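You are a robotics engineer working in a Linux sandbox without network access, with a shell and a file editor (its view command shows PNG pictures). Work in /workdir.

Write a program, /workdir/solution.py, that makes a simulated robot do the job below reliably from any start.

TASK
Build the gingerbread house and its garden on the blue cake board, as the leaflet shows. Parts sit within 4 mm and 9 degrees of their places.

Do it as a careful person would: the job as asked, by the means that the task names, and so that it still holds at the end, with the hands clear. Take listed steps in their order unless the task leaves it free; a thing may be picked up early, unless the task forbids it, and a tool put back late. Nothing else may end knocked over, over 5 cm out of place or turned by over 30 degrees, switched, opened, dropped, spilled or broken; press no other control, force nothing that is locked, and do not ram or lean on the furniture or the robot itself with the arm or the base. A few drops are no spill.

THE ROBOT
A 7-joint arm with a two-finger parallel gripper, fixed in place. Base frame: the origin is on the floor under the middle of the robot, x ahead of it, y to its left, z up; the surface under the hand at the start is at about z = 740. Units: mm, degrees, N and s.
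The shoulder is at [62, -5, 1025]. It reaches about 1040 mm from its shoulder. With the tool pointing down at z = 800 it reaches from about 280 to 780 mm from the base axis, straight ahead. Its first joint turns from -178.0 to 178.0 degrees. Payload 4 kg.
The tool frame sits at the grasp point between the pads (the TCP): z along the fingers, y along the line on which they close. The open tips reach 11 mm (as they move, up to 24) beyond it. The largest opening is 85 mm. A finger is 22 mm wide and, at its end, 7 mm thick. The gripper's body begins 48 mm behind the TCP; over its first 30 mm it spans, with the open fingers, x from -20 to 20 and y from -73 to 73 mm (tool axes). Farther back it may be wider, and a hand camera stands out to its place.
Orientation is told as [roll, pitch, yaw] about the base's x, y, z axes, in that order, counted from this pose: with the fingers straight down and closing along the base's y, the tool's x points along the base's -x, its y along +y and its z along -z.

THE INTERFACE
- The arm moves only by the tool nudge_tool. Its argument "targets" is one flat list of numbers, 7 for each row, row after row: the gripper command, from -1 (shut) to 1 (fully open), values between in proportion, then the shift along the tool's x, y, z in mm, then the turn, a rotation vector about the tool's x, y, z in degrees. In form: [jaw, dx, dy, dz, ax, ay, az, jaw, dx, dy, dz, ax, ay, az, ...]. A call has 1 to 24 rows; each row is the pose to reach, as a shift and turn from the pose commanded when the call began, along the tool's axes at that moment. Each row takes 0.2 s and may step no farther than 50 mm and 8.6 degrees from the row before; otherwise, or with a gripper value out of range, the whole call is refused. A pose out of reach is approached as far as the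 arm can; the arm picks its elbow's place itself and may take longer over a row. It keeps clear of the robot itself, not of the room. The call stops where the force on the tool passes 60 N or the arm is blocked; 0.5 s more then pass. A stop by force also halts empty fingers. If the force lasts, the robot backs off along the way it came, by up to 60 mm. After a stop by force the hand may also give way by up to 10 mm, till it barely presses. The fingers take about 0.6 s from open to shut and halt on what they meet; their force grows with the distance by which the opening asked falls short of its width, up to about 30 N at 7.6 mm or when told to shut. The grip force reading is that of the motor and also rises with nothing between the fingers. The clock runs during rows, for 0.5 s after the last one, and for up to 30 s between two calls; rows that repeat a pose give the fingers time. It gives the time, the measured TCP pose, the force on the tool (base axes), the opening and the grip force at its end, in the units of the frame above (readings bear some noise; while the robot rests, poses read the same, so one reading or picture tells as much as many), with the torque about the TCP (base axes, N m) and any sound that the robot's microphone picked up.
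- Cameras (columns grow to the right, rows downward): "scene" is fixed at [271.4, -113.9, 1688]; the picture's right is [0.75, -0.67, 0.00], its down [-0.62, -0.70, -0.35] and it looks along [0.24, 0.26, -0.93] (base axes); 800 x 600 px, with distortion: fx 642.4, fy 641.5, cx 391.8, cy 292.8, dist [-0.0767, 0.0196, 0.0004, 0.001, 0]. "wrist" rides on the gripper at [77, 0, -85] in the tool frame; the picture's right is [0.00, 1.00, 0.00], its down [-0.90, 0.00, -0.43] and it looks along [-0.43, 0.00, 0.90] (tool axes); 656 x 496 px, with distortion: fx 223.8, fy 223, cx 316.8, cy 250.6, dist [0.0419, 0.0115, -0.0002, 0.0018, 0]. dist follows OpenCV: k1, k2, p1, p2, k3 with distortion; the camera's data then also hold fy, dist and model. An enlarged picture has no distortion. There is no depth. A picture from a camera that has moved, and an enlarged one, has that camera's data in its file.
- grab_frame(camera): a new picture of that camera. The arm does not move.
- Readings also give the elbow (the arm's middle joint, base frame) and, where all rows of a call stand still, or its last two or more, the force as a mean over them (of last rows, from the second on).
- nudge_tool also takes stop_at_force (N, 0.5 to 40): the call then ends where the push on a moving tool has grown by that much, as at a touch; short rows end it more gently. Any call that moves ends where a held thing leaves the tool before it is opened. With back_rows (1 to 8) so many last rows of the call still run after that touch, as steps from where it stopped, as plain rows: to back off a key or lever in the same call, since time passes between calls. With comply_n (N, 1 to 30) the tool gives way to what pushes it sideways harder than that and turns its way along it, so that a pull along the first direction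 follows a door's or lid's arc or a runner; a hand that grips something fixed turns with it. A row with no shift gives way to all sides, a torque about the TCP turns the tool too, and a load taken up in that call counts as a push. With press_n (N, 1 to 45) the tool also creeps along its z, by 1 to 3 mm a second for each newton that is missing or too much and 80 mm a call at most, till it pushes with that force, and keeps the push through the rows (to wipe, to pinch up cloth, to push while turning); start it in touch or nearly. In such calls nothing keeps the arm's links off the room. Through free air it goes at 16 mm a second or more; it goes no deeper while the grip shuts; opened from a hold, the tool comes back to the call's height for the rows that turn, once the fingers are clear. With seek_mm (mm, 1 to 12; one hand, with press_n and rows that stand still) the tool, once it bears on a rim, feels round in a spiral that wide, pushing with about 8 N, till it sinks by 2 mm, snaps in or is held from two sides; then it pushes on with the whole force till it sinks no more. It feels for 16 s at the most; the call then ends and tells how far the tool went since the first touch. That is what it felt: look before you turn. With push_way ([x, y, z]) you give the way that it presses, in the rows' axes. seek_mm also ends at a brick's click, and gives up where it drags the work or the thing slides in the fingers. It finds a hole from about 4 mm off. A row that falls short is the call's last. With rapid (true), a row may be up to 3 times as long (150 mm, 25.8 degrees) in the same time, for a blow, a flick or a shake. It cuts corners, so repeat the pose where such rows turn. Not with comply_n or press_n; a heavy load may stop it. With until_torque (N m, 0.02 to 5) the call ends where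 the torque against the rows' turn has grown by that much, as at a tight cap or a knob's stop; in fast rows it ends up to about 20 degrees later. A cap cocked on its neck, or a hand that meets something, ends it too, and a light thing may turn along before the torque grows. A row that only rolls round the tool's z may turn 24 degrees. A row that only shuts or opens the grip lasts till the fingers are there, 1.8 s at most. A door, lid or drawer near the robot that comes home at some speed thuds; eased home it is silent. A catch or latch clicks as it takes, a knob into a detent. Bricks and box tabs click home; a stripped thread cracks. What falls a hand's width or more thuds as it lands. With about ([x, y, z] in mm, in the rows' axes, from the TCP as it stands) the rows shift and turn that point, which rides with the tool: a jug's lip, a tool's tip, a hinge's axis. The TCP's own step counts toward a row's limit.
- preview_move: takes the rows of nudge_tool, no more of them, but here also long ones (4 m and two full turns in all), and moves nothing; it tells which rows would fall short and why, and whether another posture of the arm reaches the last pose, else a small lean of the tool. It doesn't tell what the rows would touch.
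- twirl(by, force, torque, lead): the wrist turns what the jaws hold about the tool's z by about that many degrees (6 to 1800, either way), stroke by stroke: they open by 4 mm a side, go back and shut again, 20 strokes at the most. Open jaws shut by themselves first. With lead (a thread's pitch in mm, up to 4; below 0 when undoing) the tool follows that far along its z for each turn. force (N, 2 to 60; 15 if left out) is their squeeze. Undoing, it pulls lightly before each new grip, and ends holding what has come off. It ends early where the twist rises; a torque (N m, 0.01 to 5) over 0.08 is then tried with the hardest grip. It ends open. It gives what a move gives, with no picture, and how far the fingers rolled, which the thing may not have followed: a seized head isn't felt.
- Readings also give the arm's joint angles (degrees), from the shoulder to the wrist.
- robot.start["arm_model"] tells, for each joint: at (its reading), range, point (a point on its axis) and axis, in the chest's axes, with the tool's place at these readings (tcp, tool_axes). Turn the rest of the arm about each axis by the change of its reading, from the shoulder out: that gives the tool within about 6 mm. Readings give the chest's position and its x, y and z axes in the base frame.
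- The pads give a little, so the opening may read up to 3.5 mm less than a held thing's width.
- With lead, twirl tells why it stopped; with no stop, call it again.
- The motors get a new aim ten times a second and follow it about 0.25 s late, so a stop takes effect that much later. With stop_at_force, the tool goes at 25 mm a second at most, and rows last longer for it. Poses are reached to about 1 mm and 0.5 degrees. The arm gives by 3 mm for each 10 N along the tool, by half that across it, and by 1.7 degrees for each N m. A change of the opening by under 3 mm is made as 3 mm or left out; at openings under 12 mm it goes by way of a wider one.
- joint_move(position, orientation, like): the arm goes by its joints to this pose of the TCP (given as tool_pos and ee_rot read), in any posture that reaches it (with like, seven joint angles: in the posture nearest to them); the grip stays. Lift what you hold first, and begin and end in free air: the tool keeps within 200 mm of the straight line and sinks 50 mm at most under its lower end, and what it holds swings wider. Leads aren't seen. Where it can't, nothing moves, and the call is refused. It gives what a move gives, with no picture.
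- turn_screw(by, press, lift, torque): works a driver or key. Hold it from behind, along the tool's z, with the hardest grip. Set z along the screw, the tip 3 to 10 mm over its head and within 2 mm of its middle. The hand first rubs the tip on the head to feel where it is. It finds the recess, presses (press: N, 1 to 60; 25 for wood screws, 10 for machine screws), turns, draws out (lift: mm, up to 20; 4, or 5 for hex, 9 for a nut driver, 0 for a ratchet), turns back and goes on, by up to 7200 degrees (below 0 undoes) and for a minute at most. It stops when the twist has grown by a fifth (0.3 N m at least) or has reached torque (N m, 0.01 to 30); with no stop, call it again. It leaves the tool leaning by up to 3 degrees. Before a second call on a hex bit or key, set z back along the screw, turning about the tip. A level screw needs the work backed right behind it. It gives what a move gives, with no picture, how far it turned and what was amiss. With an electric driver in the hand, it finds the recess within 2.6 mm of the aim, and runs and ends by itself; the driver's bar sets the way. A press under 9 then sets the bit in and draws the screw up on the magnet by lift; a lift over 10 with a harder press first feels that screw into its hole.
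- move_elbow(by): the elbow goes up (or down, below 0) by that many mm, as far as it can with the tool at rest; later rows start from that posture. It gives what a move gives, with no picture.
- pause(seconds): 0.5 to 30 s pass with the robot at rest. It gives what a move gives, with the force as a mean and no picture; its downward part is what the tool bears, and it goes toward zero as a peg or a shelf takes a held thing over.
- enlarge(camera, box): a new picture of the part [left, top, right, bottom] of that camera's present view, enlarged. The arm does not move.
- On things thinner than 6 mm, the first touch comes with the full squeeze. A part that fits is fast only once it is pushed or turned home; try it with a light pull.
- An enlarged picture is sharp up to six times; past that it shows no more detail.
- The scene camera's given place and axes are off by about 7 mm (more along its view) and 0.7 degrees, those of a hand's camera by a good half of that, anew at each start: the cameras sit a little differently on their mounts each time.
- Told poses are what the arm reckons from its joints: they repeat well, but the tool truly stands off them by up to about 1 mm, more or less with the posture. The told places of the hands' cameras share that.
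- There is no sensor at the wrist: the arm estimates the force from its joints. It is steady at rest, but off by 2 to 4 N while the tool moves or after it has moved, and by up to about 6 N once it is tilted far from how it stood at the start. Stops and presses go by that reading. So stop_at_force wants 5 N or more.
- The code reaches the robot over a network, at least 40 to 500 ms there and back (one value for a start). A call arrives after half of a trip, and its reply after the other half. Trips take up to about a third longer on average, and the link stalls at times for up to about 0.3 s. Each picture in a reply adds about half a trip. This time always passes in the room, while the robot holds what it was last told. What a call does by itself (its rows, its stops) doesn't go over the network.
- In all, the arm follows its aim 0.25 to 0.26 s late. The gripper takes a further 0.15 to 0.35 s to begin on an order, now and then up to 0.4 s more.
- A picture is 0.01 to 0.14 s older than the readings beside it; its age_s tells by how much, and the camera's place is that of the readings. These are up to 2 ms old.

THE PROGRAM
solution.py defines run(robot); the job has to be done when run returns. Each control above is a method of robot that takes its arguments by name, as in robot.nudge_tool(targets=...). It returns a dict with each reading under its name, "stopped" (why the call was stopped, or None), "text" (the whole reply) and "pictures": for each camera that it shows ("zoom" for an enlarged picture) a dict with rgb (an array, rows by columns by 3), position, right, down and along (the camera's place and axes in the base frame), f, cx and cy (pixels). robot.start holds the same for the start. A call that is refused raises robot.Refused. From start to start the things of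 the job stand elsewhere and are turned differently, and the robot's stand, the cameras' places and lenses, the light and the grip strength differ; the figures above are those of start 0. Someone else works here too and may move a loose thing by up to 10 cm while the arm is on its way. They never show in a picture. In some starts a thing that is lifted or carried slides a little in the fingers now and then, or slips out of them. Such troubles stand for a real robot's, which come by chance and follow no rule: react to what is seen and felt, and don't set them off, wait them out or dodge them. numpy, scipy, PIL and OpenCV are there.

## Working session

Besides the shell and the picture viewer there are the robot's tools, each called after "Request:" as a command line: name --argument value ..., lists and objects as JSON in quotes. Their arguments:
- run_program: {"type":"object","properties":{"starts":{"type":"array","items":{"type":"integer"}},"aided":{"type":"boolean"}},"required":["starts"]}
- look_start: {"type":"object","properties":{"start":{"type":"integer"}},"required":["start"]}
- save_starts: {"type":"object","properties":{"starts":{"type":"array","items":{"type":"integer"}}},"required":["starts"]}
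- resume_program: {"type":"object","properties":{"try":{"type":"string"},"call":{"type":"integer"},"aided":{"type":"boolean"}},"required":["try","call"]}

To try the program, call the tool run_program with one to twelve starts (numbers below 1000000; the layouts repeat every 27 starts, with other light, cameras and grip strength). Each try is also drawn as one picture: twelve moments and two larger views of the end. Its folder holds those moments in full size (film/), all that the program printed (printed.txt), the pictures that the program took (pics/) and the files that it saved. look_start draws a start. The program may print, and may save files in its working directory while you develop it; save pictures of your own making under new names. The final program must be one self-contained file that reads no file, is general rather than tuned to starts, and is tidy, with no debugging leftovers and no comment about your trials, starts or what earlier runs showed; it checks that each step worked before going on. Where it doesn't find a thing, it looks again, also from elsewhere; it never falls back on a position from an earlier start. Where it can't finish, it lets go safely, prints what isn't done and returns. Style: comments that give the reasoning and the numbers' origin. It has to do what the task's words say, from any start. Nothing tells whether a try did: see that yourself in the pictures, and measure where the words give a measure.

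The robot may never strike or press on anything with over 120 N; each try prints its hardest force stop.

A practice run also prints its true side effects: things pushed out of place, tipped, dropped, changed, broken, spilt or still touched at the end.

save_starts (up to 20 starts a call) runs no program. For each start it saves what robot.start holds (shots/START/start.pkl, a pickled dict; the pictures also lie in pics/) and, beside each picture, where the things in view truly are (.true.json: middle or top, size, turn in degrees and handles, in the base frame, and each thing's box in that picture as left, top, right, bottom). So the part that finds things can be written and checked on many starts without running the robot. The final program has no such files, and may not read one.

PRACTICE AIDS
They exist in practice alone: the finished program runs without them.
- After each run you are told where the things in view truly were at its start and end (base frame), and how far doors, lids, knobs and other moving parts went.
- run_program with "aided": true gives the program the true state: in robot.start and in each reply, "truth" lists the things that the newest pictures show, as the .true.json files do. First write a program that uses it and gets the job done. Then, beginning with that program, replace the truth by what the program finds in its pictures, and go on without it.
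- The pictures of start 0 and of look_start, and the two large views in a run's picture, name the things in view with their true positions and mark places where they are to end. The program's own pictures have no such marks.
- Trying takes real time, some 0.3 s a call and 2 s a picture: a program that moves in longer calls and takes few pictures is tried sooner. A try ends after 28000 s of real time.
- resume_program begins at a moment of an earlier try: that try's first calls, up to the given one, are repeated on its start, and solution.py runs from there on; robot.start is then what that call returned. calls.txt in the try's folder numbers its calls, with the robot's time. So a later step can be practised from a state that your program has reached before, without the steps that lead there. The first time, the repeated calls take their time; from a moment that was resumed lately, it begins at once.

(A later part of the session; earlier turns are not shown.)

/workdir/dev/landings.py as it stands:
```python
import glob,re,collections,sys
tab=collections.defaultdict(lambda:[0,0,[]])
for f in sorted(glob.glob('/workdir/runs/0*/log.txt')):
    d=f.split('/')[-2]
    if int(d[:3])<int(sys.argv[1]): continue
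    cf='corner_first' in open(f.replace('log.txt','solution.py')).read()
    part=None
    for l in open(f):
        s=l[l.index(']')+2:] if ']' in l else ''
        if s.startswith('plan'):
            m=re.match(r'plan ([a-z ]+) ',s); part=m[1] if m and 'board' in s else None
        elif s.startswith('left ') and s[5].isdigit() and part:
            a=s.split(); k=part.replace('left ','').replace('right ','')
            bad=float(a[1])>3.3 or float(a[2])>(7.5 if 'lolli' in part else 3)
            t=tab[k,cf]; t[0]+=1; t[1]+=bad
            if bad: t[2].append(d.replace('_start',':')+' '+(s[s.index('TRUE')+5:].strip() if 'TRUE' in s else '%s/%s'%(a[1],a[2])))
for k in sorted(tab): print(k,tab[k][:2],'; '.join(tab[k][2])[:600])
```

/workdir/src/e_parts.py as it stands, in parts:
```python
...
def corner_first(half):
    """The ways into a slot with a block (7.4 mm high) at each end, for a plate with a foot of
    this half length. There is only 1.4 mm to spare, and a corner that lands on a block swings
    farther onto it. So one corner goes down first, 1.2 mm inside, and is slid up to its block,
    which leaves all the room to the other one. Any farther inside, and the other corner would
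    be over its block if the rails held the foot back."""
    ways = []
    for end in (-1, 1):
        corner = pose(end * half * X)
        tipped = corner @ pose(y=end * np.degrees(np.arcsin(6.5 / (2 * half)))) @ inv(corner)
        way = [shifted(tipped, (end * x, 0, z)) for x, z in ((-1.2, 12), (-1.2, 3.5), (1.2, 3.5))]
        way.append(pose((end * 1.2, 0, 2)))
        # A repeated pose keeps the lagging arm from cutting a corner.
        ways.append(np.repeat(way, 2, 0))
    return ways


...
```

Request:
run_program --starts '[205,207,208,209,210,211]' --aided true

```text
start 205: the program ran to its end; ended at 638 s after 313 calls; force stops 0; side effects: none; picture: runs/045_start205/film.png
truly, at the start (base frame, mm): blue cake board middle [537.0, 121.0, 754.0], turned -88.0 degrees; gingerbread window gable middle [603.0, 338.0, 803.0], turned -90.0 degrees; gingerbread door gable middle [648.0, 338.0, 803.0], turned -90.0 degrees; gingerbread side piece middle [378.0, 338.0, 781.0], turned -90.0 degrees; gingerbread side piece middle [423.0, 338.0, 781.0], turned -90.0 degrees; gingerbread roof piece middle [496.0, -112.0, 762.0], turned 1.0 degrees; gingerbread roof piece middle [588.0, -110.0, 762.0], turned 1.0 degrees; gingerbread chimney middle [666.0, -109.0, 768.0], turned -89.0 degrees; forked tree half middle [513.0, 338.0, 783.0], turned -90.0 degrees; pointed tree half middle [558.0, 338.0, 793.0], turned -90.0 degrees; gingerbread figure middle [468.0, 338.0, 783.0], turned -90.0 degrees; red lollipop middle [666.0, -157.0, 784.0], turned -89.0 degrees; yellow lollipop middle [667.0, -64.0, 784.0], turned -89.0 degrees; gingerbread fence middle [391.0, -114.0, 766.0], turned -89.0 degrees; gingerbread fence middle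 [433.0, -113.0, 766.0], turned -89.0 degrees; slotted holder middle [513.0, 338.0, 749.0], turned -90.0 degrees
truly, at the end (base frame, mm): blue cake board middle [537.0, 121.0, 754.0], turned -88.0 degrees; gingerbread window gable middle [628.0, 124.0, 807.0], turned -88.0 degrees; gingerbread door gable middle [550.0, 122.0, 807.0], turned 92.0 degrees; gingerbread side piece middle [588.0, 167.0, 785.0], turned -178.0 degrees; gingerbread roof piece middle [588.0, 161.0, 847.0], turned -88.0 degrees; gingerbread roof piece middle [591.0, 86.0, 847.0], turned 92.0 degrees; gingerbread chimney middle [589.0, 124.0, 876.0], turned 92.0 degrees; forked tree half middle [502.0, 208.0, 787.0], turned -88.0 degrees; pointed tree half middle [502.0, 209.0, 797.0], turned -178.0 degrees; gingerbread figure middle [510.0, 37.0, 787.0], turned -88.0 degrees; red lollipop middle [481.0, 142.0, 788.0], turned -58.0 degrees; yellow lollipop middle [483.0, 94.0, 788.0], turned -73.0 degrees; gingerbread fence middle [436.0, 189.0, 770.0], turned 92.0 degrees; gingerbread fence middle [441.0, 45.0, 770.0], turned 92.0 degrees; slotted holder middle [513.0, 338.0, 749.0], turned -90.0 degrees; dolly peg middle [400.0, 451.0, 747.0], turned -85.0 degrees
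All parts are in their places.

start 207: the program ran to its end; ended at 522 s after 262 calls; force stops 0; side effects: none; picture: runs/045_start207/film.png
truly, at the start (base frame, mm): blue cake board middle [460.0, 249.0, 754.0], turned -91.0 degrees; gingerbread window gable middle [578.0, 487.0, 803.0], turned -91.0 degrees; gingerbread door gable middle [623.0, 486.0, 803.0], turned -91.0 degrees; gingerbread side piece middle [353.0, 491.0, 781.0], turned -91.0 degrees; gingerbread side piece middle [398.0, 490.0, 781.0], turned -91.0 degrees; gingerbread roof piece middle [428.0, 32.0, 762.0], turned 0.0 degrees; gingerbread roof piece middle [520.0, 32.0, 762.0], turned 0.0 degrees; gingerbread chimney middle [598.0, 32.0, 768.0], turned -90.0 degrees; forked tree half middle [488.0, 488.0, 783.0], turned -91.0 degrees; pointed tree half middle [533.0, 487.0, 793.0], turned -91.0 degrees; gingerbread figure middle [443.0, 489.0, 783.0], turned -91.0 degrees; red lollipop middle [597.0, -16.0, 784.0], turned -90.0 degrees; yellow lollipop middle [664.0, 111.0, 748.0], turned 60.0 degrees; gingerbread fence middle [323.0, 32.0, 766.0], turned -90.0 degrees; gingerbread fence middle [365.0, 32.0, 766.0], turned -90.0 degrees; folded t-shirt middle [513.0, -153.0, 771.0], turned -89.0 degrees
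truly, at the end (base frame, mm): blue cake board middle [460.0, 249.0, 754.0], turned -91.0 degrees; gingerbread window gable middle [551.0, 246.0, 807.0], turned -92.0 degrees; gingerbread door gable middle [473.0, 249.0, 807.0], turned -92.0 degrees; gingerbread roof piece middle [513.0, 285.0, 847.0], turned -92.0 degrees; gingerbread roof piece middle [509.0, 210.0, 847.0], turned 88.0 degrees; gingerbread chimney middle [511.0, 247.0, 875.0], turned -92.0 degrees; forked tree half middle [430.0, 338.0, 787.0], turned -91.0 degrees; pointed tree half middle [430.0, 338.0, 797.0], turned 179.0 degrees; gingerbread figure middle [428.0, 167.0, 787.0], turned -91.0 degrees; red lollipop middle [402.0, 277.0, 788.0], turned -46.0 degrees; yellow lollipop middle [403.0, 227.0, 788.0], turned -144.0 degrees; gingerbread fence middle [364.0, 324.0, 770.0], turned -92.0 degrees; gingerbread fence middle [360.0, 180.0, 770.0], turned -92.0 degrees
All parts are in their places.

start 208: the program ran to its end; ended at 514 s after 259 calls; force stops 0; side effects: none; picture: runs/045_start208/film.png
truly, at the start (base frame, mm): blue cake board middle [461.0, 259.0, 754.0], turned 97.0 degrees; gingerbread window gable middle [619.0, 498.0, 803.0], turned -90.0 degrees; gingerbread door gable middle [664.0, 498.0, 803.0], turned -90.0 degrees; gingerbread side piece middle [394.0, 498.0, 781.0], turned -90.0 degrees; gingerbread side piece middle [439.0, 498.0, 781.0], turned -90.0 degrees; gingerbread roof piece middle [478.0, 32.0, 762.0], turned 0.0 degrees; gingerbread roof piece middle [570.0, 32.0, 762.0], turned 0.0 degrees; gingerbread chimney middle [648.0, 32.0, 768.0], turned -90.0 degrees; forked tree half middle [529.0, 498.0, 783.0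], turned -90.0 degrees; pointed tree half middle [574.0, 498.0, 793.0], turned -90.0 degrees; gingerbread figure middle [484.0, 498.0, 783.0], turned -90.0 degrees; red lollipop middle [647.0, -16.0, 784.0], turned -90.0 degrees; yellow lollipop middle [650.0, 77.0, 784.0], turned -90.0 degrees; gingerbread fence middle [373.0, 32.0, 766.0], turned -90.0 degrees; gingerbread fence middle [415.0, 32.0, 766.0], turned -90.0 degrees; dolly peg middle [400.0, 601.0, 747.0], turned -85.0 degrees
truly, at the end (base frame, mm): blue cake board middle [461.0, 259.0, 754.0], turned 97.0 degrees; gingerbread window gable middle [371.0, 247.0, 807.0], turned -83.0 degrees; gingerbread door gable middle [449.0, 257.0, 807.0], turned -83.0 degrees; gingerbread side piece middle [416.0, 209.0, 785.0], turned -173.0 degrees; gingerbread side piece middle [405.0, 296.0, 785.0], turned -173.0 degrees; gingerbread roof piece middle [413.0, 214.0, 847.0], turned 97.0 degrees; gingerbread roof piece middle [406.0, 289.0, 847.0], turned -83.0 degrees; gingerbread chimney middle [410.0, 252.0, 875.0], turned -83.0 degrees; forked tree half middle [504.0, 175.0, 787.0], turned -83.0 degrees; pointed tree half middle [505.0, 176.0, 797.0], turned -173.0 degrees; gingerbread figure middle [481.0, 343.0, 787.0], turned -83.0 degrees; red lollipop middle [521.0, 243.0, 788.0], turned -68.0 degrees; yellow lollipop middle [514.0, 289.0, 788.0], turned -81.0 degrees; gingerbread fence middle [568.0, 200.0, 770.0], turned -83.0 degrees; gingerbread fence middle [549.0, 343.0, 770.0], turned -83.0 degrees; flat holder middle [513.0, 32.0, 752.0], turned -90.0 degrees
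All parts are in their places.

start 209: the program ran to its end; ended at 669 s after 297 calls; force stops 0; side effects: none; picture: runs/045_start209/film.png
truly, at the start (base frame, mm): blue cake board middle [588.0, 310.0, 754.0], turned -93.0 degrees; gingerbread window gable middle [580.0, 548.0, 803.0], turned -87.0 degrees; gingerbread door gable middle [625.0, 550.0, 803.0], turned -87.0 degrees; gingerbread side piece middle [355.0, 536.0, 781.0], turned -87.0 degrees; gingerbread side piece middle [400.0, 538.0, 781.0], turned -87.0 degrees; gingerbread roof piece middle [478.0, 82.0, 762.0], turned 0.0 degrees; gingerbread roof piece middle [570.0, 82.0, 762.0], turned 0.0 degrees; gingerbread chimney middle [705.0, 79.0, 756.0], turned -11.0 degrees; forked tree half middle [490.0, 543.0, 783.0], turned -87.0 degrees; pointed tree half middle [535.0, 546.0, 793.0], turned -87.0 degrees; gingerbread figure middle [445.0, 541.0, 783.0], turned -87.0 degrees; red lollipop middle [376.0, 143.0, 757.0], turned -68.0 degrees; yellow lollipop middle [650.0, 127.0, 784.0], turned -90.0 degrees; gingerbread fence middle [373.0, 82.0, 766.0], turned -90.0 degrees; gingerbread fence middle [415.0, 82.0, 766.0], turned -90.0 degrees; flat holder middle [513.0, 82.0, 752.0], turned -90.0 degrees
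truly, at the end (base frame, mm): blue cake board middle [588.0, 310.0, 754.0], turned -93.0 degrees; gingerbread window gable middle [679.0, 305.0, 807.0], turned -92.0 degrees; gingerbread door gable middle [601.0, 309.0, 807.0], turned -93.0 degrees; gingerbread side piece middle [643.0, 351.0, 785.0], turned 177.0 degrees; gingerbread side piece middle [639.0, 263.0, 785.0], turned 177.0 degrees; gingerbread roof piece middle [643.0, 344.0, 847.0], turned 88.0 degrees; gingerbread roof piece middle [639.0, 270.0, 847.0], turned 88.0 degrees; gingerbread chimney middle [641.0, 307.0, 875.0], turned -92.0 degrees; forked tree half middle [561.0, 398.0, 787.0], turned -93.0 degrees; pointed tree half middle [561.0, 398.0, 797.0], turned 177.0 degrees; gingerbread figure middle [554.0, 228.0, 787.0], turned -93.0 degrees; red lollipop middle [533.0, 334.0, 788.0], turned -10.0 degrees; yellow lollipop middle [531.0, 290.0, 788.0], turned -78.0 degrees; gingerbread fence middle [494.0, 386.0, 770.0], turned -93.0 degrees; gingerbread fence middle [486.0, 242.0, 770.0], turned -93.0 degrees; flat holder middle [513.0, 82.0, 752.0], turned -90.0 degrees
All parts are in their places.

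start 210: the program ran to its end; ended at 624 s after 274 calls; force stops 0; side effects: none; picture: runs/045_start210/film.png
truly, at the start (base frame, mm): blue cake board middle [317.0, 463.0, 754.0], turned -49.0 degrees; gingerbread window gable middle [242.0, 720.0, 803.0], turned -44.0 degrees; gingerbread door gable middle [273.0, 753.0, 803.0], turned -44.0 degrees; gingerbread side piece middle [87.0, 557.0, 781.0], turned -44.0 degrees; gingerbread side piece middle [118.0, 590.0, 781.0], turned -44.0 degrees; gingerbread roof piece middle [492.0, 325.0, 762.0], turned 45.0 degrees; gingerbread roof piece middle [557.0, 390.0, 762.0], turned 45.0 degrees; gingerbread chimney middle [612.0, 446.0, 768.0], turned -45.0 degrees; forked tree half middle [180.0, 655.0, 783.0], turned -44.0 degrees; pointed tree half middle [211.0, 688.0, 793.0], turned -44.0 degrees; gingerbread figure middle [149.0, 622.0, 783.0], turned -44.0 degrees; red lollipop middle [645.0, 411.0, 784.0], turned -45.0 degrees; yellow lollipop middle [581.0, 479.0, 784.0], turned -45.0 degrees; gingerbread fence middle [418.0, 251.0, 766.0], turned -45.0 degrees; gingerbread fence middle [448.0, 281.0, 766.0], turned -45.0 degrees; flat holder middle [517.0, 350.0, 752.0], turned -45.0 degrees
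truly, at the end (base frame, mm): blue cake board middle [317.0, 463.0, 754.0], turned -49.0 degrees; gingerbread window gable middle [386.0, 523.0, 807.0], turned -49.0 degrees; gingerbread door gable middle [326.0, 472.0, 807.0], turned -49.0 degrees; gingerbread roof piece middle [332.0, 526.0, 847.0], turned 130.0 degrees; gingerbread roof piece middle [381.0, 469.0, 847.0], turned 130.0 degrees; gingerbread chimney middle [356.0, 498.0, 875.0], turned 130.0 degrees; forked tree half middle [236.0, 509.0, 787.0], turned -49.0 degrees; pointed tree half middle [236.0, 509.0, 797.0], turned -139.0 degrees; gingerbread figure middle [349.0, 381.0, 787.0], turned -49.0 degrees; red lollipop middle [257.0, 443.0, 788.0], turned -3.0 degrees; yellow lollipop middle [289.0, 408.0, 788.0], turned -34.0 degrees; gingerbread fence middle [196.0, 454.0, 770.0], turned 131.0 degrees; gingerbread fence middle [290.0, 345.0, 770.0], turned 131.0 degrees
All parts are in their places.

start 211: the program ran to its end; ended at 631 s after 303 calls; force stops 0; side effects: none; picture: runs/045_start211/film.png
truly, at the start (base frame, mm): blue cake board middle [528.0, 169.0, 754.0], turned 5.0 degrees; gingerbread window gable middle [594.0, 399.0, 803.0], turned -89.0 degrees; gingerbread door gable middle [639.0, 399.0, 803.0], turned -89.0 degrees; gingerbread side piece middle [369.0, 397.0, 781.0], turned -89.0 degrees; gingerbread side piece middle [414.0, 397.0, 781.0], turned -89.0 degrees; gingerbread roof piece middle [472.0, -59.0, 762.0], turned -3.0 degrees; gingerbread roof piece middle [564.0, -63.0, 762.0], turned -3.0 degrees; gingerbread chimney middle [642.0, -66.0, 768.0], turned -93.0 degrees; forked tree half middle [504.0, 398.0, 783.0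], turned -89.0 degrees; pointed tree half middle [549.0, 398.0, 793.0], turned -89.0 degrees; gingerbread figure middle [459.0, 397.0, 783.0], turned -89.0 degrees; red lollipop middle [639.0, -114.0, 784.0], turned -92.0 degrees; yellow lollipop middle [613.0, 66.0, 765.0], turned 6.0 degrees; gingerbread fence middle [367.0, -54.0, 766.0], turned -93.0 degrees; gingerbread fence middle [409.0, -56.0, 766.0], turned -93.0 degrees; flat holder middle [507.0, -60.0, 752.0], turned -93.0 degrees
truly, at the end (base frame, mm): blue cake board middle [528.0, 169.0, 754.0], turned 5.0 degrees; gingerbread window gable middle [520.0, 260.0, 807.0], turned -175.0 degrees; gingerbread door gable middle [527.0, 182.0, 807.0], turned -175.0 degrees; gingerbread side piece middle [479.0, 218.0, 785.0], turned -85.0 degrees; gingerbread side piece middle [567.0, 226.0, 785.0], turned -85.0 degrees; gingerbread roof piece middle [486.0, 218.0, 847.0], turned 5.0 degrees; gingerbread roof piece middle [560.0, 226.0, 847.0], turned 5.0 degrees; gingerbread chimney middle [524.0, 222.0, 876.0], turned 5.0 degrees; forked tree half middle [443.0, 130.0, 787.0], turned -175.0 degrees; pointed tree half middle [443.0, 130.0, 797.0], turned -85.0 degrees; gingerbread figure middle [611.0, 146.0, 787.0], turned -175.0 degrees; red lollipop middle [512.0, 109.0, 788.0], turned -55.0 degrees; yellow lollipop middle [556.0, 111.0, 788.0], turned -155.0 degrees; gingerbread fence middle [466.0, 65.0, 770.0], turned 5.0 degrees; gingerbread fence middle [609.0, 78.0, 770.0], turned 5.0 degrees; slotted holder middle [504.0, 398.0, 749.0], turned -89.0 degrees
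All parts are in their places.
```

```bash
cd /workdir; python dev/sum.py runs/045_*; python dev/lolli.py 45 | cut -c1-100; grep -h "\] stick" runs/045_*/log.txt | cut -d' ' -f3- | tr '\n' '|'; python dev/landings.py 45
```

```text
== runs/045_start205 plans 16 end [638/84]
   141 door gable: left 5.33 4.06 TRUE [ 0.4 -0.   3. ] tilt 4
   389 forked tree half: left 4.56 7.13 TRUE [-1.  -0.2  3. ] tilt 7
== runs/045_start207 plans 14 end [521/86]
   377 plan yellow lollipop 12.55 board w 22.00 tilts 59.99 20.00
== runs/045_start208 plans 14 end [514/71]
   405 yellow lollipop: hold q0.91/0.84 s0.57 n76 [ true-est [-1.7 -1.3 -1.1] tilt 1/4 yaw -81.0/
== runs/045_start209 plans 15 end [669/105]
   294 right roof: hold q0.76/0.08 s0.55 n114  true-est [-0.7  0.3  0.2] tilt 38/36 yaw 87.0
   294 slid q0.96/0.82 s0.69 n112 [-1.67  0.52  0.57  0.8  -1.34  0.54] true-est [0.9 0.6 0.8] tilt 38/37 yaw 87.0/87
   315 plan chimney 12.18 flat holder w 22 tilts 21.63 20.00
   337 chimney: hold q0.99/0.93 s0.62 n58 [ true-est [-0.5  0.4 -0.2] tilt 92/90 yaw 29.0
   340 chimney: hold q0.99/0.97 s0.59 n57 [ true-est [-0.2  0.9  0.4] tilt 92/90 yaw 29.0
   462 plan red lollipop 15.28 board w 20.20 tilts 58.47 55.00
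== runs/045_start210 plans 14 end [624/76]

== runs/045_start211 plans 16 end [631/106]
   115 window gable: left 4.43 4.25 TRUE [-0.9  0.4  3. ] tilt 4
   423 plan yellow lollipop 19.14 flat holder w 22.00 tilts 9.02 39.08
   476 plan yellow lollipop 7.52 board w 22.00 tilts 25.07 55.00
   500 yellow lollipop: hold q0.71/0.09 s0.41 n51 [ true-est [-1.3 -0.8 -0.4] tilt 0/4 yaw -155.0
045_start205 r w22.0 t 3/ 0 OK   dF-1.2 dg-1.1 e0.5 dF-1.0 dg-0.8 e0.5 | -0.26,0.42 -0.19,0.24 -0.17
045_start205 y w22.0 t 4/ 0 OK   dF 2.1 dg-0.6 e0.3 dF 1.9 dg-0.6 e0.3 | -1.19,1.29 -1.14,1.29 -1.13
045_start207 r w22.0 t 3/ 0 OK   dF 0.2 dg-0.4 e0.4 dF 0.1 dg-0.6 e0.4 | 0.89,1.19 0.97,1.02 1.,1.03
045_start207 y w22.0 t60/20 OK   dF-0.8 dg-0.2 e0.4 dF-0.6 dg 0.2 e0.2 | -0.57,0.15 -0.7,0.3 -1.,2.3
045_start208 r w22.0 t 2/ 0 OK   dF 0.8 dg 0.3 e0.8 dF-0.3 dg 0.9 e0.6 | 0.3,0.12 0.3,0.01 0.33,0.02
045_start208 y w22.0 t 4/ 0 OK   dF-1.9 dg-0.1 e0.7 dF-0.1 dg-0.3 e1.5 | -0.22,0.26 -0.33,0.3 -0.34,
045_start209 r w20.2 t58/55 OK   dF 0.3 dg 0.2 e0.3 dF 0.0 dg-0.2 e0.2 | -0.78,-0.07 -0.73,-0.06 -0.
045_start209 y w22.0 t 4/ 0 OK   dF 0.4 dg-0.6 e0.3 dF 1.6 dg 0.4 e0.5 | -0.96,1.1 -0.94,1.02 -0.89,
045_start210 r w22.6 t19/20 OK   dF 0.0 dg-0.1 e0.7 dF-0.1 dg 0.3 e0.5 | -0.54,0.93 -0.46,0.94 -0.46
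045_start210 y w22.6 t16/20 OK   dF-0.1 dg 0.3 e0.3 dF 0.5 dg 0.7 e0.3 | 0.22,1.4 0.27,1.85 0.23,1.4
045_start211 r w22.0 t 3/ 0 OK   dF 0.3 dg 0.5 e0.5 dF 2.7 dg-0.1 e0.5 | -0.71,0.96 -0.64,0.99 -0.65
045_start211 y w22.0 t25/55 OK   dF-0.1 dg 0.2 e0.5 dF 0.8 dg 0.6 e0.1 | -0.79,-0.91 -1.08,-2.29 -1.
12
[ 0.4 -0.8  0. ] 6.91 0.26|[ 0.  -1.6  0. ] 7.07 0.30|[-0.4 -1.6  0. ] 7.08 0.33|[-0.4 -1.2  0. ] 6.28 0.30|[ 0.  -0.8  0. ] 5.95 0.27|[-1.2 -2.   0. ] 6.00 0.32|[ 1.2 -2.   0. ] 5.88 0.29|[ 1.2 -1.2  0. ] 4.45 0.24|[ 0.8 -1.2  0. ] 7.03 0.30|[ 1.2 -1.2  0. ] 6.59 0.30|[-1.6 -1.2  0. ] 6.16 0.26|[ 0.4 -0.8  0. ] 3.13 0.22|('chimney', True) [6, 0] 
('door gable', True) [7, 1] 045:205 [ 0.4 -0.   3. ] tilt 4
('fence', True) [12, 0] 
('figure', True) [6, 0] 
('forked tree half', True) [7, 1] 045:205 [-1.  -0.2  3. ] tilt 7
('pointed tree half', True) [6, 0] 
('red lollipop', True) [6, 0] 
('roof', True) [12, 0] 
('side piece', True) [12, 0] 
('window gable', True) [7, 1] 045:211 [-0.9  0.4  3. ] tilt 4
('yellow lollipop', True) [6, 0] 
```

Request:
run_program --starts '[212,213,214,215,216,217]' --aided true

```text
start 212: the program ran to its end; ended at 540 s after 271 calls; force stops 0; side effects: none; picture: runs/046_start212/film.png
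truly, at the start (base frame, mm): blue cake board middle [489.0, 215.0, 754.0], turned -92.0 degrees; gingerbread window gable middle [556.0, 440.0, 803.0], turned -90.0 degrees; gingerbread door gable middle [601.0, 440.0, 803.0], turned -90.0 degrees; gingerbread side piece middle [331.0, 439.0, 781.0], turned -90.0 degrees; gingerbread side piece middle [376.0, 439.0, 781.0], turned -90.0 degrees; gingerbread roof piece middle [408.0, -6.0, 762.0], turned -1.0 degrees; gingerbread roof piece middle [500.0, -7.0, 762.0], turned -1.0 degrees; gingerbread chimney middle [578.0, -8.0, 768.0], turned -91.0 degrees; forked tree half middle [466.0, 440.0, 783.0], turned -90.0 degrees; pointed tree half middle [511.0, 440.0, 793.0], turned -90.0 degrees; gingerbread figure middle [421.0, 439.0, 783.0], turned -90.0 degrees; red lollipop middle [577.0, -56.0, 784.0], turned -91.0 degrees; yellow lollipop middle [580.0, 37.0, 784.0], turned -91.0 degrees; gingerbread fence middle [303.0, -5.0, 766.0], turned -91.0 degrees; gingerbread fence middle [345.0, -5.0, 766.0], turned -91.0 degrees; flat holder middle [443.0, -7.0, 752.0], turned -91.0 degrees
truly, at the end (base frame, mm): blue cake board middle [489.0, 215.0, 754.0], turned -92.0 degrees; gingerbread window gable middle [580.0, 211.0, 807.0], turned -92.0 degrees; gingerbread door gable middle [502.0, 214.0, 807.0], turned -92.0 degrees; gingerbread roof piece middle [542.0, 250.0, 847.0], turned -92.0 degrees; gingerbread roof piece middle [538.0, 175.0, 847.0], turned 88.0 degrees; gingerbread chimney middle [540.0, 212.0, 875.0], turned -92.0 degrees; forked tree half middle [460.0, 304.0, 787.0], turned -93.0 degrees; pointed tree half middle [460.0, 304.0, 797.0], turned 177.0 degrees; gingerbread figure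 middle [455.0, 134.0, 787.0], turned -92.0 degrees; red lollipop middle [429.0, 242.0, 788.0], turned -48.0 degrees; yellow lollipop middle [430.0, 195.0, 788.0], turned -62.0 degrees; gingerbread fence middle [394.0, 292.0, 770.0], turned 88.0 degrees; gingerbread fence middle [388.0, 147.0, 770.0], turned 88.0 degrees; slotted holder middle [466.0, 440.0, 749.0], turned -90.0 degrees
All parts are in their places.

start 213: the program ran to its end; ended at 795 s after 318 calls; force stops 0; side effects: none; picture: runs/046_start213/film.png
truly, at the start (base frame, mm): blue cake board middle [253.0, 566.0, 754.0], turned -128.0 degrees; gingerbread window gable middle [138.0, 774.0, 803.0], turned -43.0 degrees; gingerbread door gable middle [168.0, 807.0, 803.0], turned -43.0 degrees; gingerbread side piece middle [-15.0, 609.0, 781.0], turned -43.0 degrees; gingerbread side piece middle [16.0, 642.0, 781.0], turned -43.0 degrees; gingerbread roof piece middle [386.0, 361.0, 762.0], turned 45.0 degrees; gingerbread roof piece middle [451.0, 426.0, 762.0], turned 45.0 degrees; gingerbread chimney middle [506.0, 481.0, 768.0], turned -45.0 degrees; forked tree half middle [77.0, 708.0, 783.0], turned -43.0 degrees; pointed tree half middle [107.0, 741.0, 793.0], turned -43.0 degrees; gingerbread figure middle [46.0, 675.0, 783.0], turned -43.0 degrees; red lollipop middle [465.0, 555.0, 748.0], turned -58.0 degrees; yellow lollipop middle [436.0, 524.0, 752.0], turned -147.0 degrees; gingerbread fence middle [312.0, 286.0, 766.0], turned -45.0 degrees; gingerbread fence middle [341.0, 316.0, 766.0], turned -45.0 degrees; flat holder middle [411.0, 385.0, 752.0], turned -45.0 degrees
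truly, at the end (base frame, mm): blue cake board middle [253.0, 566.0, 754.0], turned -128.0 degrees; gingerbread window gable middle [324.0, 509.0, 807.0], turned -128.0 degrees; gingerbread door gable middle [263.0, 558.0, 807.0], turned -129.0 degrees; gingerbread side piece middle [321.0, 568.0, 785.0], turned -38.0 degrees; gingerbread side piece middle [266.0, 499.0, 785.0], turned -38.0 degrees; gingerbread roof piece middle [317.0, 562.0, 847.0], turned 51.0 degrees; gingerbread roof piece middle [270.0, 504.0, 847.0], turned 51.0 degrees; gingerbread chimney middle [294.0, 533.0, 875.0], turned -129.0 degrees; forked tree half middle [282.0, 654.0, 787.0], turned -128.0 degrees; pointed tree half middle [283.0, 654.0, 797.0], turned -38.0 degrees; gingerbread figure middle [178.0, 519.0, 787.0], turned -128.0 degrees; red lollipop middle [225.0, 618.0, 788.0], turned 112.0 degrees; yellow lollipop middle [191.0, 581.0, 788.0], turned 135.0 degrees; gingerbread fence middle [221.0, 683.0, 770.0], turned -128.0 degrees; gingerbread fence middle [131.0, 570.0, 770.0], turned -128.0 degrees; peg block middle [431.0, 177.0, 760.0], turned -45.0 degrees
chimney: it isn't where it was
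All parts are in their places.

start 214: the program ran to its end; ended at 615 s after 260 calls; force stops 0; side effects: none; picture: runs/046_start214/film.png
truly, at the start (base frame, mm): blue cake board middle [461.0, 269.0, 754.0], turned 173.0 degrees; gingerbread window gable middle [553.0, 491.0, 803.0], turned -89.0 degrees; gingerbread door gable middle [598.0, 492.0, 803.0], turned -89.0 degrees; gingerbread side piece middle [328.0, 487.0, 781.0], turned -89.0 degrees; gingerbread side piece middle [373.0, 488.0, 781.0], turned -89.0 degrees; gingerbread roof piece middle [421.0, 48.0, 762.0], turned -1.0 degrees; gingerbread roof piece middle [513.0, 45.0, 762.0], turned -1.0 degrees; gingerbread chimney middle [591.0, 44.0, 768.0], turned -91.0 degrees; forked tree half middle [463.0, 490.0, 783.0], turned -89.0 degrees; pointed tree half middle [508.0, 490.0, 793.0], turned -89.0 degrees; gingerbread figure middle [418.0, 489.0, 783.0], turned -89.0 degrees; red lollipop middle [589.0, -4.0, 784.0], turned -91.0 degrees; yellow lollipop middle [593.0, 89.0, 784.0], turned -91.0 degrees; gingerbread fence middle [316.0, 50.0, 766.0], turned -91.0 degrees; gingerbread fence middle [358.0, 49.0, 766.0], turned -91.0 degrees; dolly peg middle [350.0, 601.0, 747.0], turned -85.0 degrees
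truly, at the end (base frame, mm): blue cake board middle [461.0, 269.0, 754.0], turned 173.0 degrees; gingerbread window gable middle [449.0, 179.0, 807.0], turned 173.0 degrees; gingerbread door gable middle [459.0, 257.0, 807.0], turned 173.0 degrees; gingerbread roof piece middle [491.0, 214.0, 847.0], turned -7.0 degrees; gingerbread roof piece middle [417.0, 224.0, 847.0], turned -7.0 degrees; gingerbread chimney middle [454.0, 219.0, 875.0], turned 173.0 degrees; forked tree half middle [552.0, 290.0, 787.0], turned 173.0 degrees; pointed tree half middle [552.0, 291.0, 797.0], turned -98.0 degrees; gingerbread figure middle [383.0, 310.0, 787.0], turned 173.0 degrees; red lollipop middle [493.0, 322.0, 788.0], turned -46.0 degrees; yellow lollipop middle [446.0, 332.0, 788.0], turned -67.0 degrees; gingerbread fence middle [546.0, 358.0, 770.0], turned 173.0 degrees; gingerbread fence middle [403.0, 376.0, 770.0], turned 173.0 degrees; flat holder middle [455.0, 47.0, 752.0], turned -91.0 degrees; peg block middle [330.0, -130.0, 760.0], turned -90.0 degrees; folded t-shirt middle [513.0, -153.0, 771.0], turned -89.0 degrees
All parts are in their places.

start 215: the program ran to its end; ended at 516 s after 255 calls; force stops 0; side effects: none; picture: runs/046_start215/film.png
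truly, at the start (base frame, mm): blue cake board middle [541.0, 258.0, 754.0], turned -84.0 degrees; gingerbread window gable middle [603.0, 488.0, 803.0], turned -90.0 degrees; gingerbread door gable middle [648.0, 488.0, 803.0], turned -90.0 degrees; gingerbread side piece middle [378.0, 488.0, 781.0], turned -90.0 degrees; gingerbread side piece middle [423.0, 488.0, 781.0], turned -90.0 degrees; gingerbread roof piece middle [478.0, 32.0, 762.0], turned 0.0 degrees; gingerbread roof piece middle [570.0, 32.0, 762.0], turned 0.0 degrees; gingerbread chimney middle [648.0, 32.0, 768.0], turned -90.0 degrees; forked tree half middle [513.0, 488.0, 783.0], turned -90.0 degrees; pointed tree half middle [558.0, 488.0, 793.0], turned -90.0 degrees; gingerbread figure middle [468.0, 488.0, 783.0], turned -90.0 degrees; red lollipop middle [647.0, -16.0, 784.0], turned -90.0 degrees; yellow lollipop middle [650.0, 77.0, 784.0], turned -90.0 degrees; gingerbread fence middle [373.0, 32.0, 766.0], turned -90.0 degrees; gingerbread fence middle [415.0, 32.0, 766.0], turned -90.0 degrees; flat holder middle [513.0, 32.0, 752.0], turned -90.0 degrees
truly, at the end (base frame, mm): blue cake board middle [541.0, 259.0, 754.0], turned -84.0 degrees; gingerbread window gable middle [632.0, 268.0, 807.0], turned -84.0 degrees; gingerbread door gable middle [554.0, 260.0, 807.0], turned -84.0 degrees; gingerbread side piece middle [588.0, 308.0, 785.0], turned -174.0 degrees; gingerbread side piece middle [598.0, 221.0, 785.0], turned -174.0 degrees; gingerbread roof piece middle [589.0, 301.0, 847.0], turned 96.0 degrees; gingerbread roof piece middle [595.0, 226.0, 847.0], turned 96.0 degrees; gingerbread chimney middle [592.0, 264.0, 875.0], turned -84.0 degrees; forked tree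 half middle [500.0, 343.0, 787.0], turned -84.0 degrees; pointed tree half middle [500.0, 342.0, 797.0], turned -174.0 degrees; gingerbread figure middle [519.0, 173.0, 787.0], turned -84.0 degrees; red lollipop middle [480.0, 276.0, 788.0], turned -54.0 degrees; yellow lollipop middle [488.0, 228.0, 788.0], turned -69.0 degrees; gingerbread fence middle [436.0, 319.0, 770.0], turned -84.0 degrees; gingerbread fence middle [451.0, 176.0, 770.0], turned -84.0 degrees; peg block middle [380.0, -130.0, 760.0], turned -90.0 degrees
All parts are in their places.

start 216: the program ran to its end; ended at 765 s after 298 calls; force stops 0; side effects: none; picture: runs/046_start216/film.png
truly, at the start (base frame, mm): blue cake board middle [528.0, 159.0, 754.0], turned -86.0 degrees; gingerbread window gable middle [572.0, 387.0, 803.0], turned -90.0 degrees; gingerbread door gable middle [617.0, 387.0, 803.0], turned -90.0 degrees; gingerbread side piece middle [347.0, 389.0, 781.0], turned -90.0 degrees; gingerbread side piece middle [392.0, 389.0, 781.0], turned -90.0 degrees; gingerbread roof piece middle [428.0, -68.0, 762.0], turned 0.0 degrees; gingerbread roof piece middle [520.0, -68.0, 762.0], turned 0.0 degrees; gingerbread chimney middle [655.0, -57.0, 751.0], turned 106.0 degrees; forked tree half middle [482.0, 388.0, 783.0], turned -90.0 degrees; pointed tree half middle [527.0, 388.0, 793.0], turned -90.0 degrees; gingerbread figure middle [437.0, 388.0, 783.0], turned -90.0 degrees; red lollipop middle [582.0, -93.0, 758.0], turned -14.0 degrees; yellow lollipop middle [600.0, -23.0, 784.0], turned -90.0 degrees; gingerbread fence middle [323.0, -68.0, 766.0], turned -90.0 degrees; gingerbread fence middle [365.0, -68.0, 766.0], turned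 -90.0 degrees; slotted holder middle [482.0, 388.0, 749.0], turned -90.0 degrees
truly, at the end (base frame, mm): blue cake board middle [528.0, 159.0, 754.0], turned -86.0 degrees; gingerbread window gable middle [619.0, 166.0, 807.0], turned -85.0 degrees; gingerbread door gable middle [541.0, 160.0, 807.0], turned -86.0 degrees; gingerbread side piece middle [585.0, 120.0, 785.0], turned -176.0 degrees; gingerbread roof piece middle [580.0, 200.0, 847.0], turned -86.0 degrees; gingerbread roof piece middle [583.0, 125.0, 847.0], turned 94.0 degrees; gingerbread chimney middle [581.0, 163.0, 875.0], turned 94.0 degrees; forked tree half middle [490.0, 244.0, 787.0], turned -86.0 degrees; pointed tree half middle [490.0, 245.0, 797.0], turned -176.0 degrees; gingerbread figure middle [505.0, 74.0, 787.0], turned -86.0 degrees; red lollipop middle [466.0, 181.0, 788.0], turned 145.0 degrees; yellow lollipop middle [474.0, 132.0, 788.0], turned -100.0 degrees; gingerbread fence middle [424.0, 224.0, 770.0], turned 94.0 degrees; gingerbread fence middle [436.0, 81.0, 770.0], turned 94.0 degrees; slotted holder middle [482.0, 388.0, 749.0], turned -90.0 degrees; dolly peg middle [350.0, 501.0, 747.0], turned -85.0 degrees
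All parts are in their places.

start 217: the program ran to its end; ended at 669 s after 277 calls; force stops 0; side effects: none; picture: runs/046_start217/film.png
truly, at the start (base frame, mm): blue cake board middle [206.0, 498.0, 754.0], turned 50.0 degrees; gingerbread window gable middle [149.0, 746.0, 803.0], turned -46.0 degrees; gingerbread door gable middle [182.0, 777.0, 803.0], turned -46.0 degrees; gingerbread side piece middle [-13.0, 590.0, 781.0], turned -46.0 degrees; gingerbread side piece middle [19.0, 621.0, 781.0], turned -46.0 degrees; gingerbread roof piece middle [351.0, 325.0, 762.0], turned 45.0 degrees; gingerbread roof piece middle [416.0, 390.0, 762.0], turned 45.0 degrees; gingerbread chimney middle [471.0, 446.0, 768.0], turned -45.0 degrees; forked tree half middle [84.0, 683.0, 783.0], turned -46.0 degrees; pointed tree half middle [117.0, 715.0, 793.0], turned -46.0 degrees; gingerbread figure middle [52.0, 652.0, 783.0], turned -46.0 degrees; red lollipop middle [504.0, 411.0, 784.0], turned -45.0 degrees; yellow lollipop middle [443.0, 514.0, 753.0], turned 25.0 degrees; gingerbread fence middle [276.0, 251.0, 766.0], turned -45.0 degrees; gingerbread fence middle [306.0, 281.0, 766.0], turned -45.0 degrees; flat holder middle [375.0, 350.0, 752.0], turned -45.0 degrees
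truly, at the end (base frame, mm): blue cake board middle [206.0, 498.0, 754.0], turned 50.0 degrees; gingerbread window gable middle [136.0, 557.0, 807.0], turned -130.0 degrees; gingerbread door gable middle [196.0, 506.0, 807.0], turned -130.0 degrees; gingerbread side piece middle [138.0, 498.0, 785.0], turned -40.0 degrees; gingerbread side piece middle [194.0, 565.0, 785.0], turned -40.0 degrees; gingerbread roof piece middle [142.0, 503.0, 847.0], turned 50.0 degrees; gingerbread roof piece middle [191.0, 560.0, 847.0], turned 50.0 degrees; gingerbread chimney middle [166.0, 531.0, 875.0], turned -130.0 degrees; forked tree half middle [173.0, 410.0, 787.0], turned -130.0 degrees; pointed tree half middle [173.0, 411.0, 797.0], turned -40.0 degrees; gingerbread figure middle [281.0, 541.0, 787.0], turned -130.0 degrees; red lollipop middle [237.0, 440.0, 788.0], turned -25.0 degrees; yellow lollipop middle [264.0, 479.0, 788.0], turned -41.0 degrees; gingerbread fence middle [235.0, 380.0, 770.0], turned -130.0 degrees; gingerbread fence middle [328.0, 489.0, 770.0], turned -130.0 degrees
right roof: it isn't where it was
All parts are in their places.
```

```bash
cd /workdir; python dev/sum.py runs/046_*; python dev/lolli.py 46 m | cut -c1-100; python dev/landings.py 46 | grep -v ", 0\]"; (python dev/entries.py runs/045_start205 & python dev/entries.py runs/045_start211; wait) 2>/dev/null | grep "end [+-]" | grep -E "gable|tree"
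```

```text
== runs/046_start212 plans 14 end [540/78]

== runs/046_start213 plans 16 end [794/123]
   326 SETBACK chimney it isn't where it was
   475 plan red lollipop 15.45 board w 20.20 tilts 36.77 55.00
   515 red lollipop: hold q0.45/0.03 s0.14 n93 [ true-est [ 0.7  3.9 -0.5] tilt 83/81 yaw -84.
   518 red lollipop: hold q0.44/0.31 s0.13 n93 [ true-est [ 0.5  3.8 -0.3] tilt 83/81 yaw -84.
   530 red lollipop: left 5.82 7.11 TRUE [ -8.4 312.5 -30.6] tilt 80
   541 plan red lollipop 15.52 board w 20.20 tilts 37.35 55.00
   610 plan yellow lollipop 7.20 board w 22.00 tilts 25.41 55.00
   654 yellow lollipop: hold q0.87/0.66 s0.48 n42 [ true-est [-2.8 -0.4  2.1] tilt 2/3 yaw 136.0/
== runs/046_start214 plans 14 end [614/82]

== runs/046_start215 plans 14 end [516/81]

== runs/046_start216 plans 15 end [764/108]
   204 left side piece: hold q0.78/0.00 s0.43 n23 [ true-est [-2.5  0.5  0.5] tilt 0/0 yaw -176.0
   308 left roof: left 2.70 0.54 TRUE [-0.2  1.9 -0.2] tilt 38
   339 right roof: hold q0.77/0.10 s0.56 n111  true-est [-1.3  1.1  1.4] tilt 38/36 yaw 95.0
   339 slid q0.87/0.67 s0.73 n109 [-1.24  0.82  0.52  0.1  -0.27  0.11] true-est [0.4 1.2 1.7] tilt 38/38 yaw 95.0/95
   361 plan chimney 16.55 flat holder w 32 tilts 1.87 0.00
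   407 plan chimney 7.92 board w 32 tilts 44.97 45.00
   495 pointed tree half: hold q0.94/0.00 s0.55 n33 [ true-est [-2.9 -1.   0.6] tilt 1/0 yaw -176.0
   499 pointed tree half: hold q0.81/0.00 s0.30 n16 [ true-est [-2.8 -0.5  0.3] tilt 1/0 yaw -176.0
   521 plan red lollipop 10.02 board w 20.20 tilts 37.19 55.00
   642 figure: hold q0.84/0.00 s0.32 n35 [ true-est [-2.7  0.5  0.8] tilt 1/0 yaw -86.0/
== runs/046_start217 plans 15 end [668/101]
   290 SETBACK right roof it isn't where it was
   505 plan yellow lollipop 7.35 board w 22.55 tilts 52.72 20.00
046_start213 r w20.2 t37/55 MISS dF-1.7 dg-9.0 e0.8 dF-3.6 dg-8.8 e0.3 | 1.74,-0.39 1.66,0.11
13
('red lollipop', True) [7, 1] 046:213 [ -8.4 312.5 -30.6] tilt 80
045_start211 window gable     end +1 cam +1 sq 2.6 tilt  0 radial +0.4 before y +0.3 yaw -0.1 | after x*end +2.9 y -0.4 z 3.3 roll -0.2 pitch*end -4.2 yaw +0.1 BAD
045_start205 window gable     end +1 cam +1 sq 2.0 tilt  0 radial -1.0 before y +0.1 yaw +0.1 | after x*end +0.4 y -0.0 z 0.3 roll -0.1 pitch*end -0.0 yaw +0.0 
045_start205 door gable       end +1 cam +1 sq 2.5 tilt  0 radial -1.0 before y +0.3 yaw +0.1 | after x*end -3.9 y -0.8 z 3.6 roll -0.1 pitch*end +4.0 yaw +0.3 BAD
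045_start211 window gable     end +1 cam +1 sq 2.9 tilt 15 radial +0.4 before y -0.2 yaw +0.1 | after x*end -0.6 y -0.6 z 0.3 roll -0.4 pitch*end -0.2 yaw +0.2 
045_start211 door gable       end +1 cam +1 sq 3.7 tilt 15 radial +0.2 before y -0.1 yaw +0.1 | after x*end +0.1 y +0.9 z 0.4 roll +0.4 pitch*end -0.1 yaw -0.1 
045_start205 door gable       end -1 cam -1 sq 2.8 tilt  0 radial +1.0 before y -0.2 yaw +0.0 | after x*end +1.1 y +0.5 z 0.0 roll +0.1 pitch*end -0.1 yaw +0.0 
045_start205 forked tree half end +1 cam +1 sq 2.6 tilt  0 radial -0.9 before y +0.1 yaw +0.3 | after x*end -2.4 y -0.3 z 3.8 roll +0.0 pitch*end +7.1 yaw -0.1 BAD
045_start211 forked tree half end +1 cam +1 sq 3.4 tilt  0 radial +0.2 before y -0.5 yaw -0.1 | after x*end -0.4 y +0.5 z 0.5 roll +0.0 pitch*end -0.0 yaw +0.1 
045_start205 forked tree half end +1 cam +1 sq 1.8 tilt 15 radial -0.9 before y -0.6 yaw +0.1 | after x*end -0.2 y +0.1 z 0.2 roll -0.2 pitch*end +0.0 yaw +0.3 
```

```bash
cd /workdir && sed -i 's/((-1.2, 12), (-1.2, 3.5), (1.2, 3.5))/((-2, 12), (-2, 3.5), (1.2, 3.5))/' src/e_parts.py; sed -n '/^\[475/,/^\[541/p' runs/046_start213/log.txt | grep -v "confirm\|candidate\|board q" | cut -c1-190 | head -40; grep -E "calibrated|true-est" runs/046_start216/log.txt | cut -c1-200 | head -24
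```

```text
[475/75]    arm [435.4, 473.0, 840.8] [0.2, -20.0, -160.0] o17.8 g0.1 F[-0.8, 0.5, -0.7] q[49, 67, 10, 34, -17, 98, -24]   [-0.09  0.17  0.3  -0.2   0.   -0.  ]
[475/76] study red lollipop q0.93/0.82 s0.70 n215 at [445.3 542.7 751.6] ypr [ 31.6 -79.6   0.1] true-est [0.6 0.1 0. ] tilt 80/80 yaw -58.0/32
[475/85] plan red lollipop 15.45 board w 20.20 tilts 36.77 55.00
[490/89]    arm [432.5, 439.1, 842.7] [0.1, -20.2, -140.2] o17.8 g0.0 F[-0.3, 0.6, -2.3] q[51, 64, 11, 41, -11, 96, -4]   [ 0.09 -0.49 -0.5  -0.03 -0.2   0.19]
[495/89]    arm [382.0, 459.6, 842.8] [-0.1, -20.0, -80.1] o17.8 g0.0 F[-0.4, -1.4, -1.6] q[63, 57, 4, 56, 9, 83, 37]   [0.28 0.48 0.3  0.13 0.   0.09]
[495/90] study yellow lollipop q0.97/0.87 s0.61 n220 at [422.8 542.8 751.3] ypr [124.3 -88.5 178.1] true-est [ 0.1 -0.3  0.2] tilt 92/91 yaw -147.0/124
[505/93]    arm [415.6, 553.8, 813.4] [8.2, 8.3, 168.0] o30.7 g0.1 F[-2.8, -0.1, 0.2] q[69, 66, 26, 40, -13, 81, -67]   [-0.46 -0.26  0.36 -0.02  0.21 -0.  ]
[505/93] take true-est [-0.4  0.5 -0.2] tilt 92/91 yaw -147.0/122
[509/93]    arm [419.8, 545.6, 770.5] [8.2, 8.3, 168.0] o30.7 g0.0 F[0.3, 0.5, -0.4] q[69, 68, 25, 45, -13, 75, -67]   [-0.13  0.34 -0.15 -0.04  0.29 -0.25]
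[510/93]    arm [419.9, 545.6, 770.5] [8.2, 8.3, 167.5] o20.7 g8.3 F[0.2, -0.4, -0.5] q[69, 68, 25, 45, -13, 75, -67]   [-0.01  0.25 -0.11 -0.11  0.2   0.26]
[510/93] pinch 20.20 2.00 20.70 8.30
[515/93]    arm [418.3, 391.1, 814.2] [0.7, 0.9, -135.3] o20.7 g8.6 F[0.9, 0.6, 0.3] q[52, 43, 7, 88, -6, 48, 2]   [0.11 0.46 0.1  0.05 0.03 0.17]
[515/93] hold q0.45/0.03 s0.14 n93 [ 1.74 -0.23  0.78  0.38 -0.39 -0.99] true-est [ 0.7  3.9 -0.5] tilt 83/81 yaw -84.0/-0
[518/93]    arm [418.6, 391.3, 800.5] [0.8, 0.9, -135.3] o20.7 g8.0 F[0.2, 0.6, -0.8] q[52, 45, 7, 88, -6, 46, 2]   [ 0.45  0.52  0.8  -0.05  0.03  0.17]
[518/93] hold q0.44/0.31 s0.13 n93 [ 1.66 -0.26  0.82  0.03  0.11 -0.72] true-est [ 0.5  3.8 -0.3] tilt 83/81 yaw -84.0/-1
[518/93] off by 1.07 0.18
[521/93]    arm [417.8, 391.1, 781.8] [0.8, 0.9, -135.3] o20.7 g9.0 F[-1.1, 1.1, 1.3] q[52, 46, 7, 89, -6, 44, 2]   [-0.23  0.12 -1.21 -0.05  0.03  0.17]
[521/93] seated 1.60 0.18
[522/93]    arm [417.7, 391.0, 780.4] [0.8, 0.8, -135.3] o31.1 g0.0 F[-0.1, 2.4, -0.4] q[52, 46, 7, 89, -6, 44, 2]   [-0.34  0.08  0.68 -0.04 -0.08  0.16]
[524/93]    arm [417.1, 391.2, 825.7] [0.7, 0.9, -135.3] o31.1 g0.2 F[-0.6, 0.9, -2.3] q[52, 42, 7, 88, -5, 50, 1]   [0.13 0.1  0.24 0.06 0.03 0.15]
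[524/93] MOVED yellow lollipop [443.0, 396.0, 757.0] -84.00 80 pic 70
[530/94]    arm [386.1, 327.0, 851.1] [0.1, -20.2, -179.9] o31.1 g0.1 F[-0.1, 0.9, -1.4] q[44, 44, 13, 83, -21, 72, -24]   [-0.19 -0.11  0.4  -0.13 -0.2  -0.09]
[530/94] study yellow lollipop q0.97/0.95 s0.59 n229 at [419.9 391.9 761.6] ypr [  0.1 -80.6   7.1] true-est [-0.8  1.1 -0.4] tilt 80/81 yaw -84.0/0
[530/94] left 5.82 7.11 TRUE [ -8.4 312.5 -30.6] tilt 80
[533/94]    arm [410.0, 488.5, 840.4] [-0.1, -20.2, -179.7] o31.1 g0.0 F[-0.3, -0.9, -0.6] q[51, 61, 11, 47, -24, 88, -40]   [-0.29 -0.31 -0.19 -0.   -0.2  -0.28]
[538/95]    arm [411.8, 488.7, 840.2] [-0.2, -15.7, -124.9] o31.1 g0.0 F[-0.1, 1.0, -0.8] q[57, 64, 10, 39, -8, 93, 4]   [ 0.15 -0.05  0.53  0.13 -0.   -0.22]
[541/95]    arm [413.8, 489.5, 840.5] [0.1, -20.2, -80.0] o31.1 g0.0 F[0.5, -0.1, -1.4] q[62, 64, 7, 41, 7, 91, 40]   [ 0.76  0.51  0.3  -0.1  -0.2  -0.  ]
[58/8] calibrated q0.99/0.98 s0.96 n1443 at [529.3 159.6 754. ] ypr [-85.8  -0.    0. ] [-5.32  0.85  0.28 -0.07  0.14 -0.33]
[58/8] calibrated q0.99/0.99 s0.96 n1444 at [529.3 159.6 754. ] ypr [-85.8  -0.    0. ] [-0.03 -0.02  0.   -0.    0.01 -0.01]
[58/10] calibrated q0.88/0.85 s0.68 n12406 at [529.2 159.5 754.1] ypr [-85.8   0.    0.1] [ 0.11  0.52 -0.09  0.06 -0.04  0.  ]
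[58/11] calibrated q0.88/0.85 s0.68 n12412 at [529.2 159.5 754.1] ypr [-85.8   0.    0.1] [ 0.  0. -0.  0. -0.  0.]
[84/36] search chimney q0.89/0.81 s0.64 n503 at [638.7 -62.  751. ] ypr [106.1   0.2  88.7] true-est [ 0.3 -0.4 -1.2] tilt 90/89 yaw 106.0/106
[84/38] search red lollipop q0.99/0.99 s0.85 n480 at [ 577.9 -115.1  762.1] ypr [-103.9   79.8    0.4] true-est [ 0.1 -1.5  0.7] tilt 80/80 yaw -14.0/-104
[119/39] take true-est [-1.1  1.1 -0.3] tilt 0/0 yaw -90.0/90
[134/39] hold q0.90/0.00 s0.60 n60 [-0.48  0.42 -0.01 -0.09 -0.    0.16] true-est [-1.9  1.2  0.1] tilt 0/0 yaw -86.0/94
[138/39] hold q0.97/0.00 s0.59 n58 [-0.68  0.41 -0.08 -0.08 -0.05  0.14] true-est [-1.3  1.2 -0.6] tilt 0/0 yaw -86.0/94
[151/42] study window gable q1.00/1.00 s0.83 n213 at [620.  165.8 753.7] ypr [94.2 -0.1 -0. ] true-est [-0.7  1.   0.3] tilt 0/0 yaw -86.0/94
[157/42] take true-est [-0.6  1.1 -0.2] tilt 0/0 yaw -90.0/90
[167/43] hold q0.99/0.98 s0.65 n66 [-0.53  0.44 -0.13 -0.03 -0.19  0.08] true-est [-0.9  1.   0.3] tilt 0/0 yaw -86.0/94
[170/43] hold q0.97/0.00 s0.68 n63 [-0.5   0.38 -0.11 -0.02 -0.18  0.1 ] true-est [-0.6  1.1 -0.6] tilt 0/0 yaw -86.0/94
[184/46] study door gable q0.92/0.78 s0.72 n242 at [542.9 159.8 753.8] ypr [94.2  0.  -0.3] true-est [0.3 1.6 0.2] tilt 0/0 yaw -86.0/94
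[191/46] take true-est [-0.9  0.9  0.2] tilt 0/0 yaw -90.0/90
[204/46] hold q0.78/0.00 s0.43 n23 [-0.23  0.73  0.13 -0.11  0.12 -0.13] true-est [-2.5  0.5  0.5] tilt 0/0 yaw -176.0/4
[207/47] hold q0.67/0.00 s0.37 n28 [-0.22  0.7   0.12 -0.03  0.11 -0.14] true-est [-2.  -0.2  0.1] tilt 0/0 yaw -176.0/4
[228/49] study left side piece q0.99/1.00 s0.44 n38 at [578.1 207.6 754.2] ypr [ 4.1 -0.   0.3] true-est [-1.2 -0.4 -0.2] tilt 0/0 yaw -176.0/4
[234/49] take true-est [0.  1.  0.1] tilt 0/0 yaw -90.0/90
[247/50] hold q0.81/0.00 s0.48 n40 [-0.66  0.59 -0.56  0.04 -0.19  0.09] true-est [-1.2  0.   0. ] tilt 0/1 yaw -176.0/4
[251/50] hold q0.83/0.00 s0.48 n42 [-0.65  0.58 -0.57  0.07 -0.19  0.11] true-est [-1.1 -0.1 -0.3] tilt 0/1 yaw -176.0/4
[269/52] study right side piece q0.99/1.00 s0.67 n53 at [586.1 120.4 753.7] ypr [ 4.4 -0.1  0.3] true-est [-1.  -0.2  0.3] tilt 0/0 yaw -176.0/4
[276/53] take true-est [-0.8 -0.1  0.4] tilt 0/1 yaw 0.0/-0
[292/54] hold q0.97/0.84 s0.78 n124 [-1.84  0.29  1.12 -0.29  0.02 -0.04] true-est [ 0.9 -0.5  1.8] tilt 38/38 yaw -86.0/-86
```

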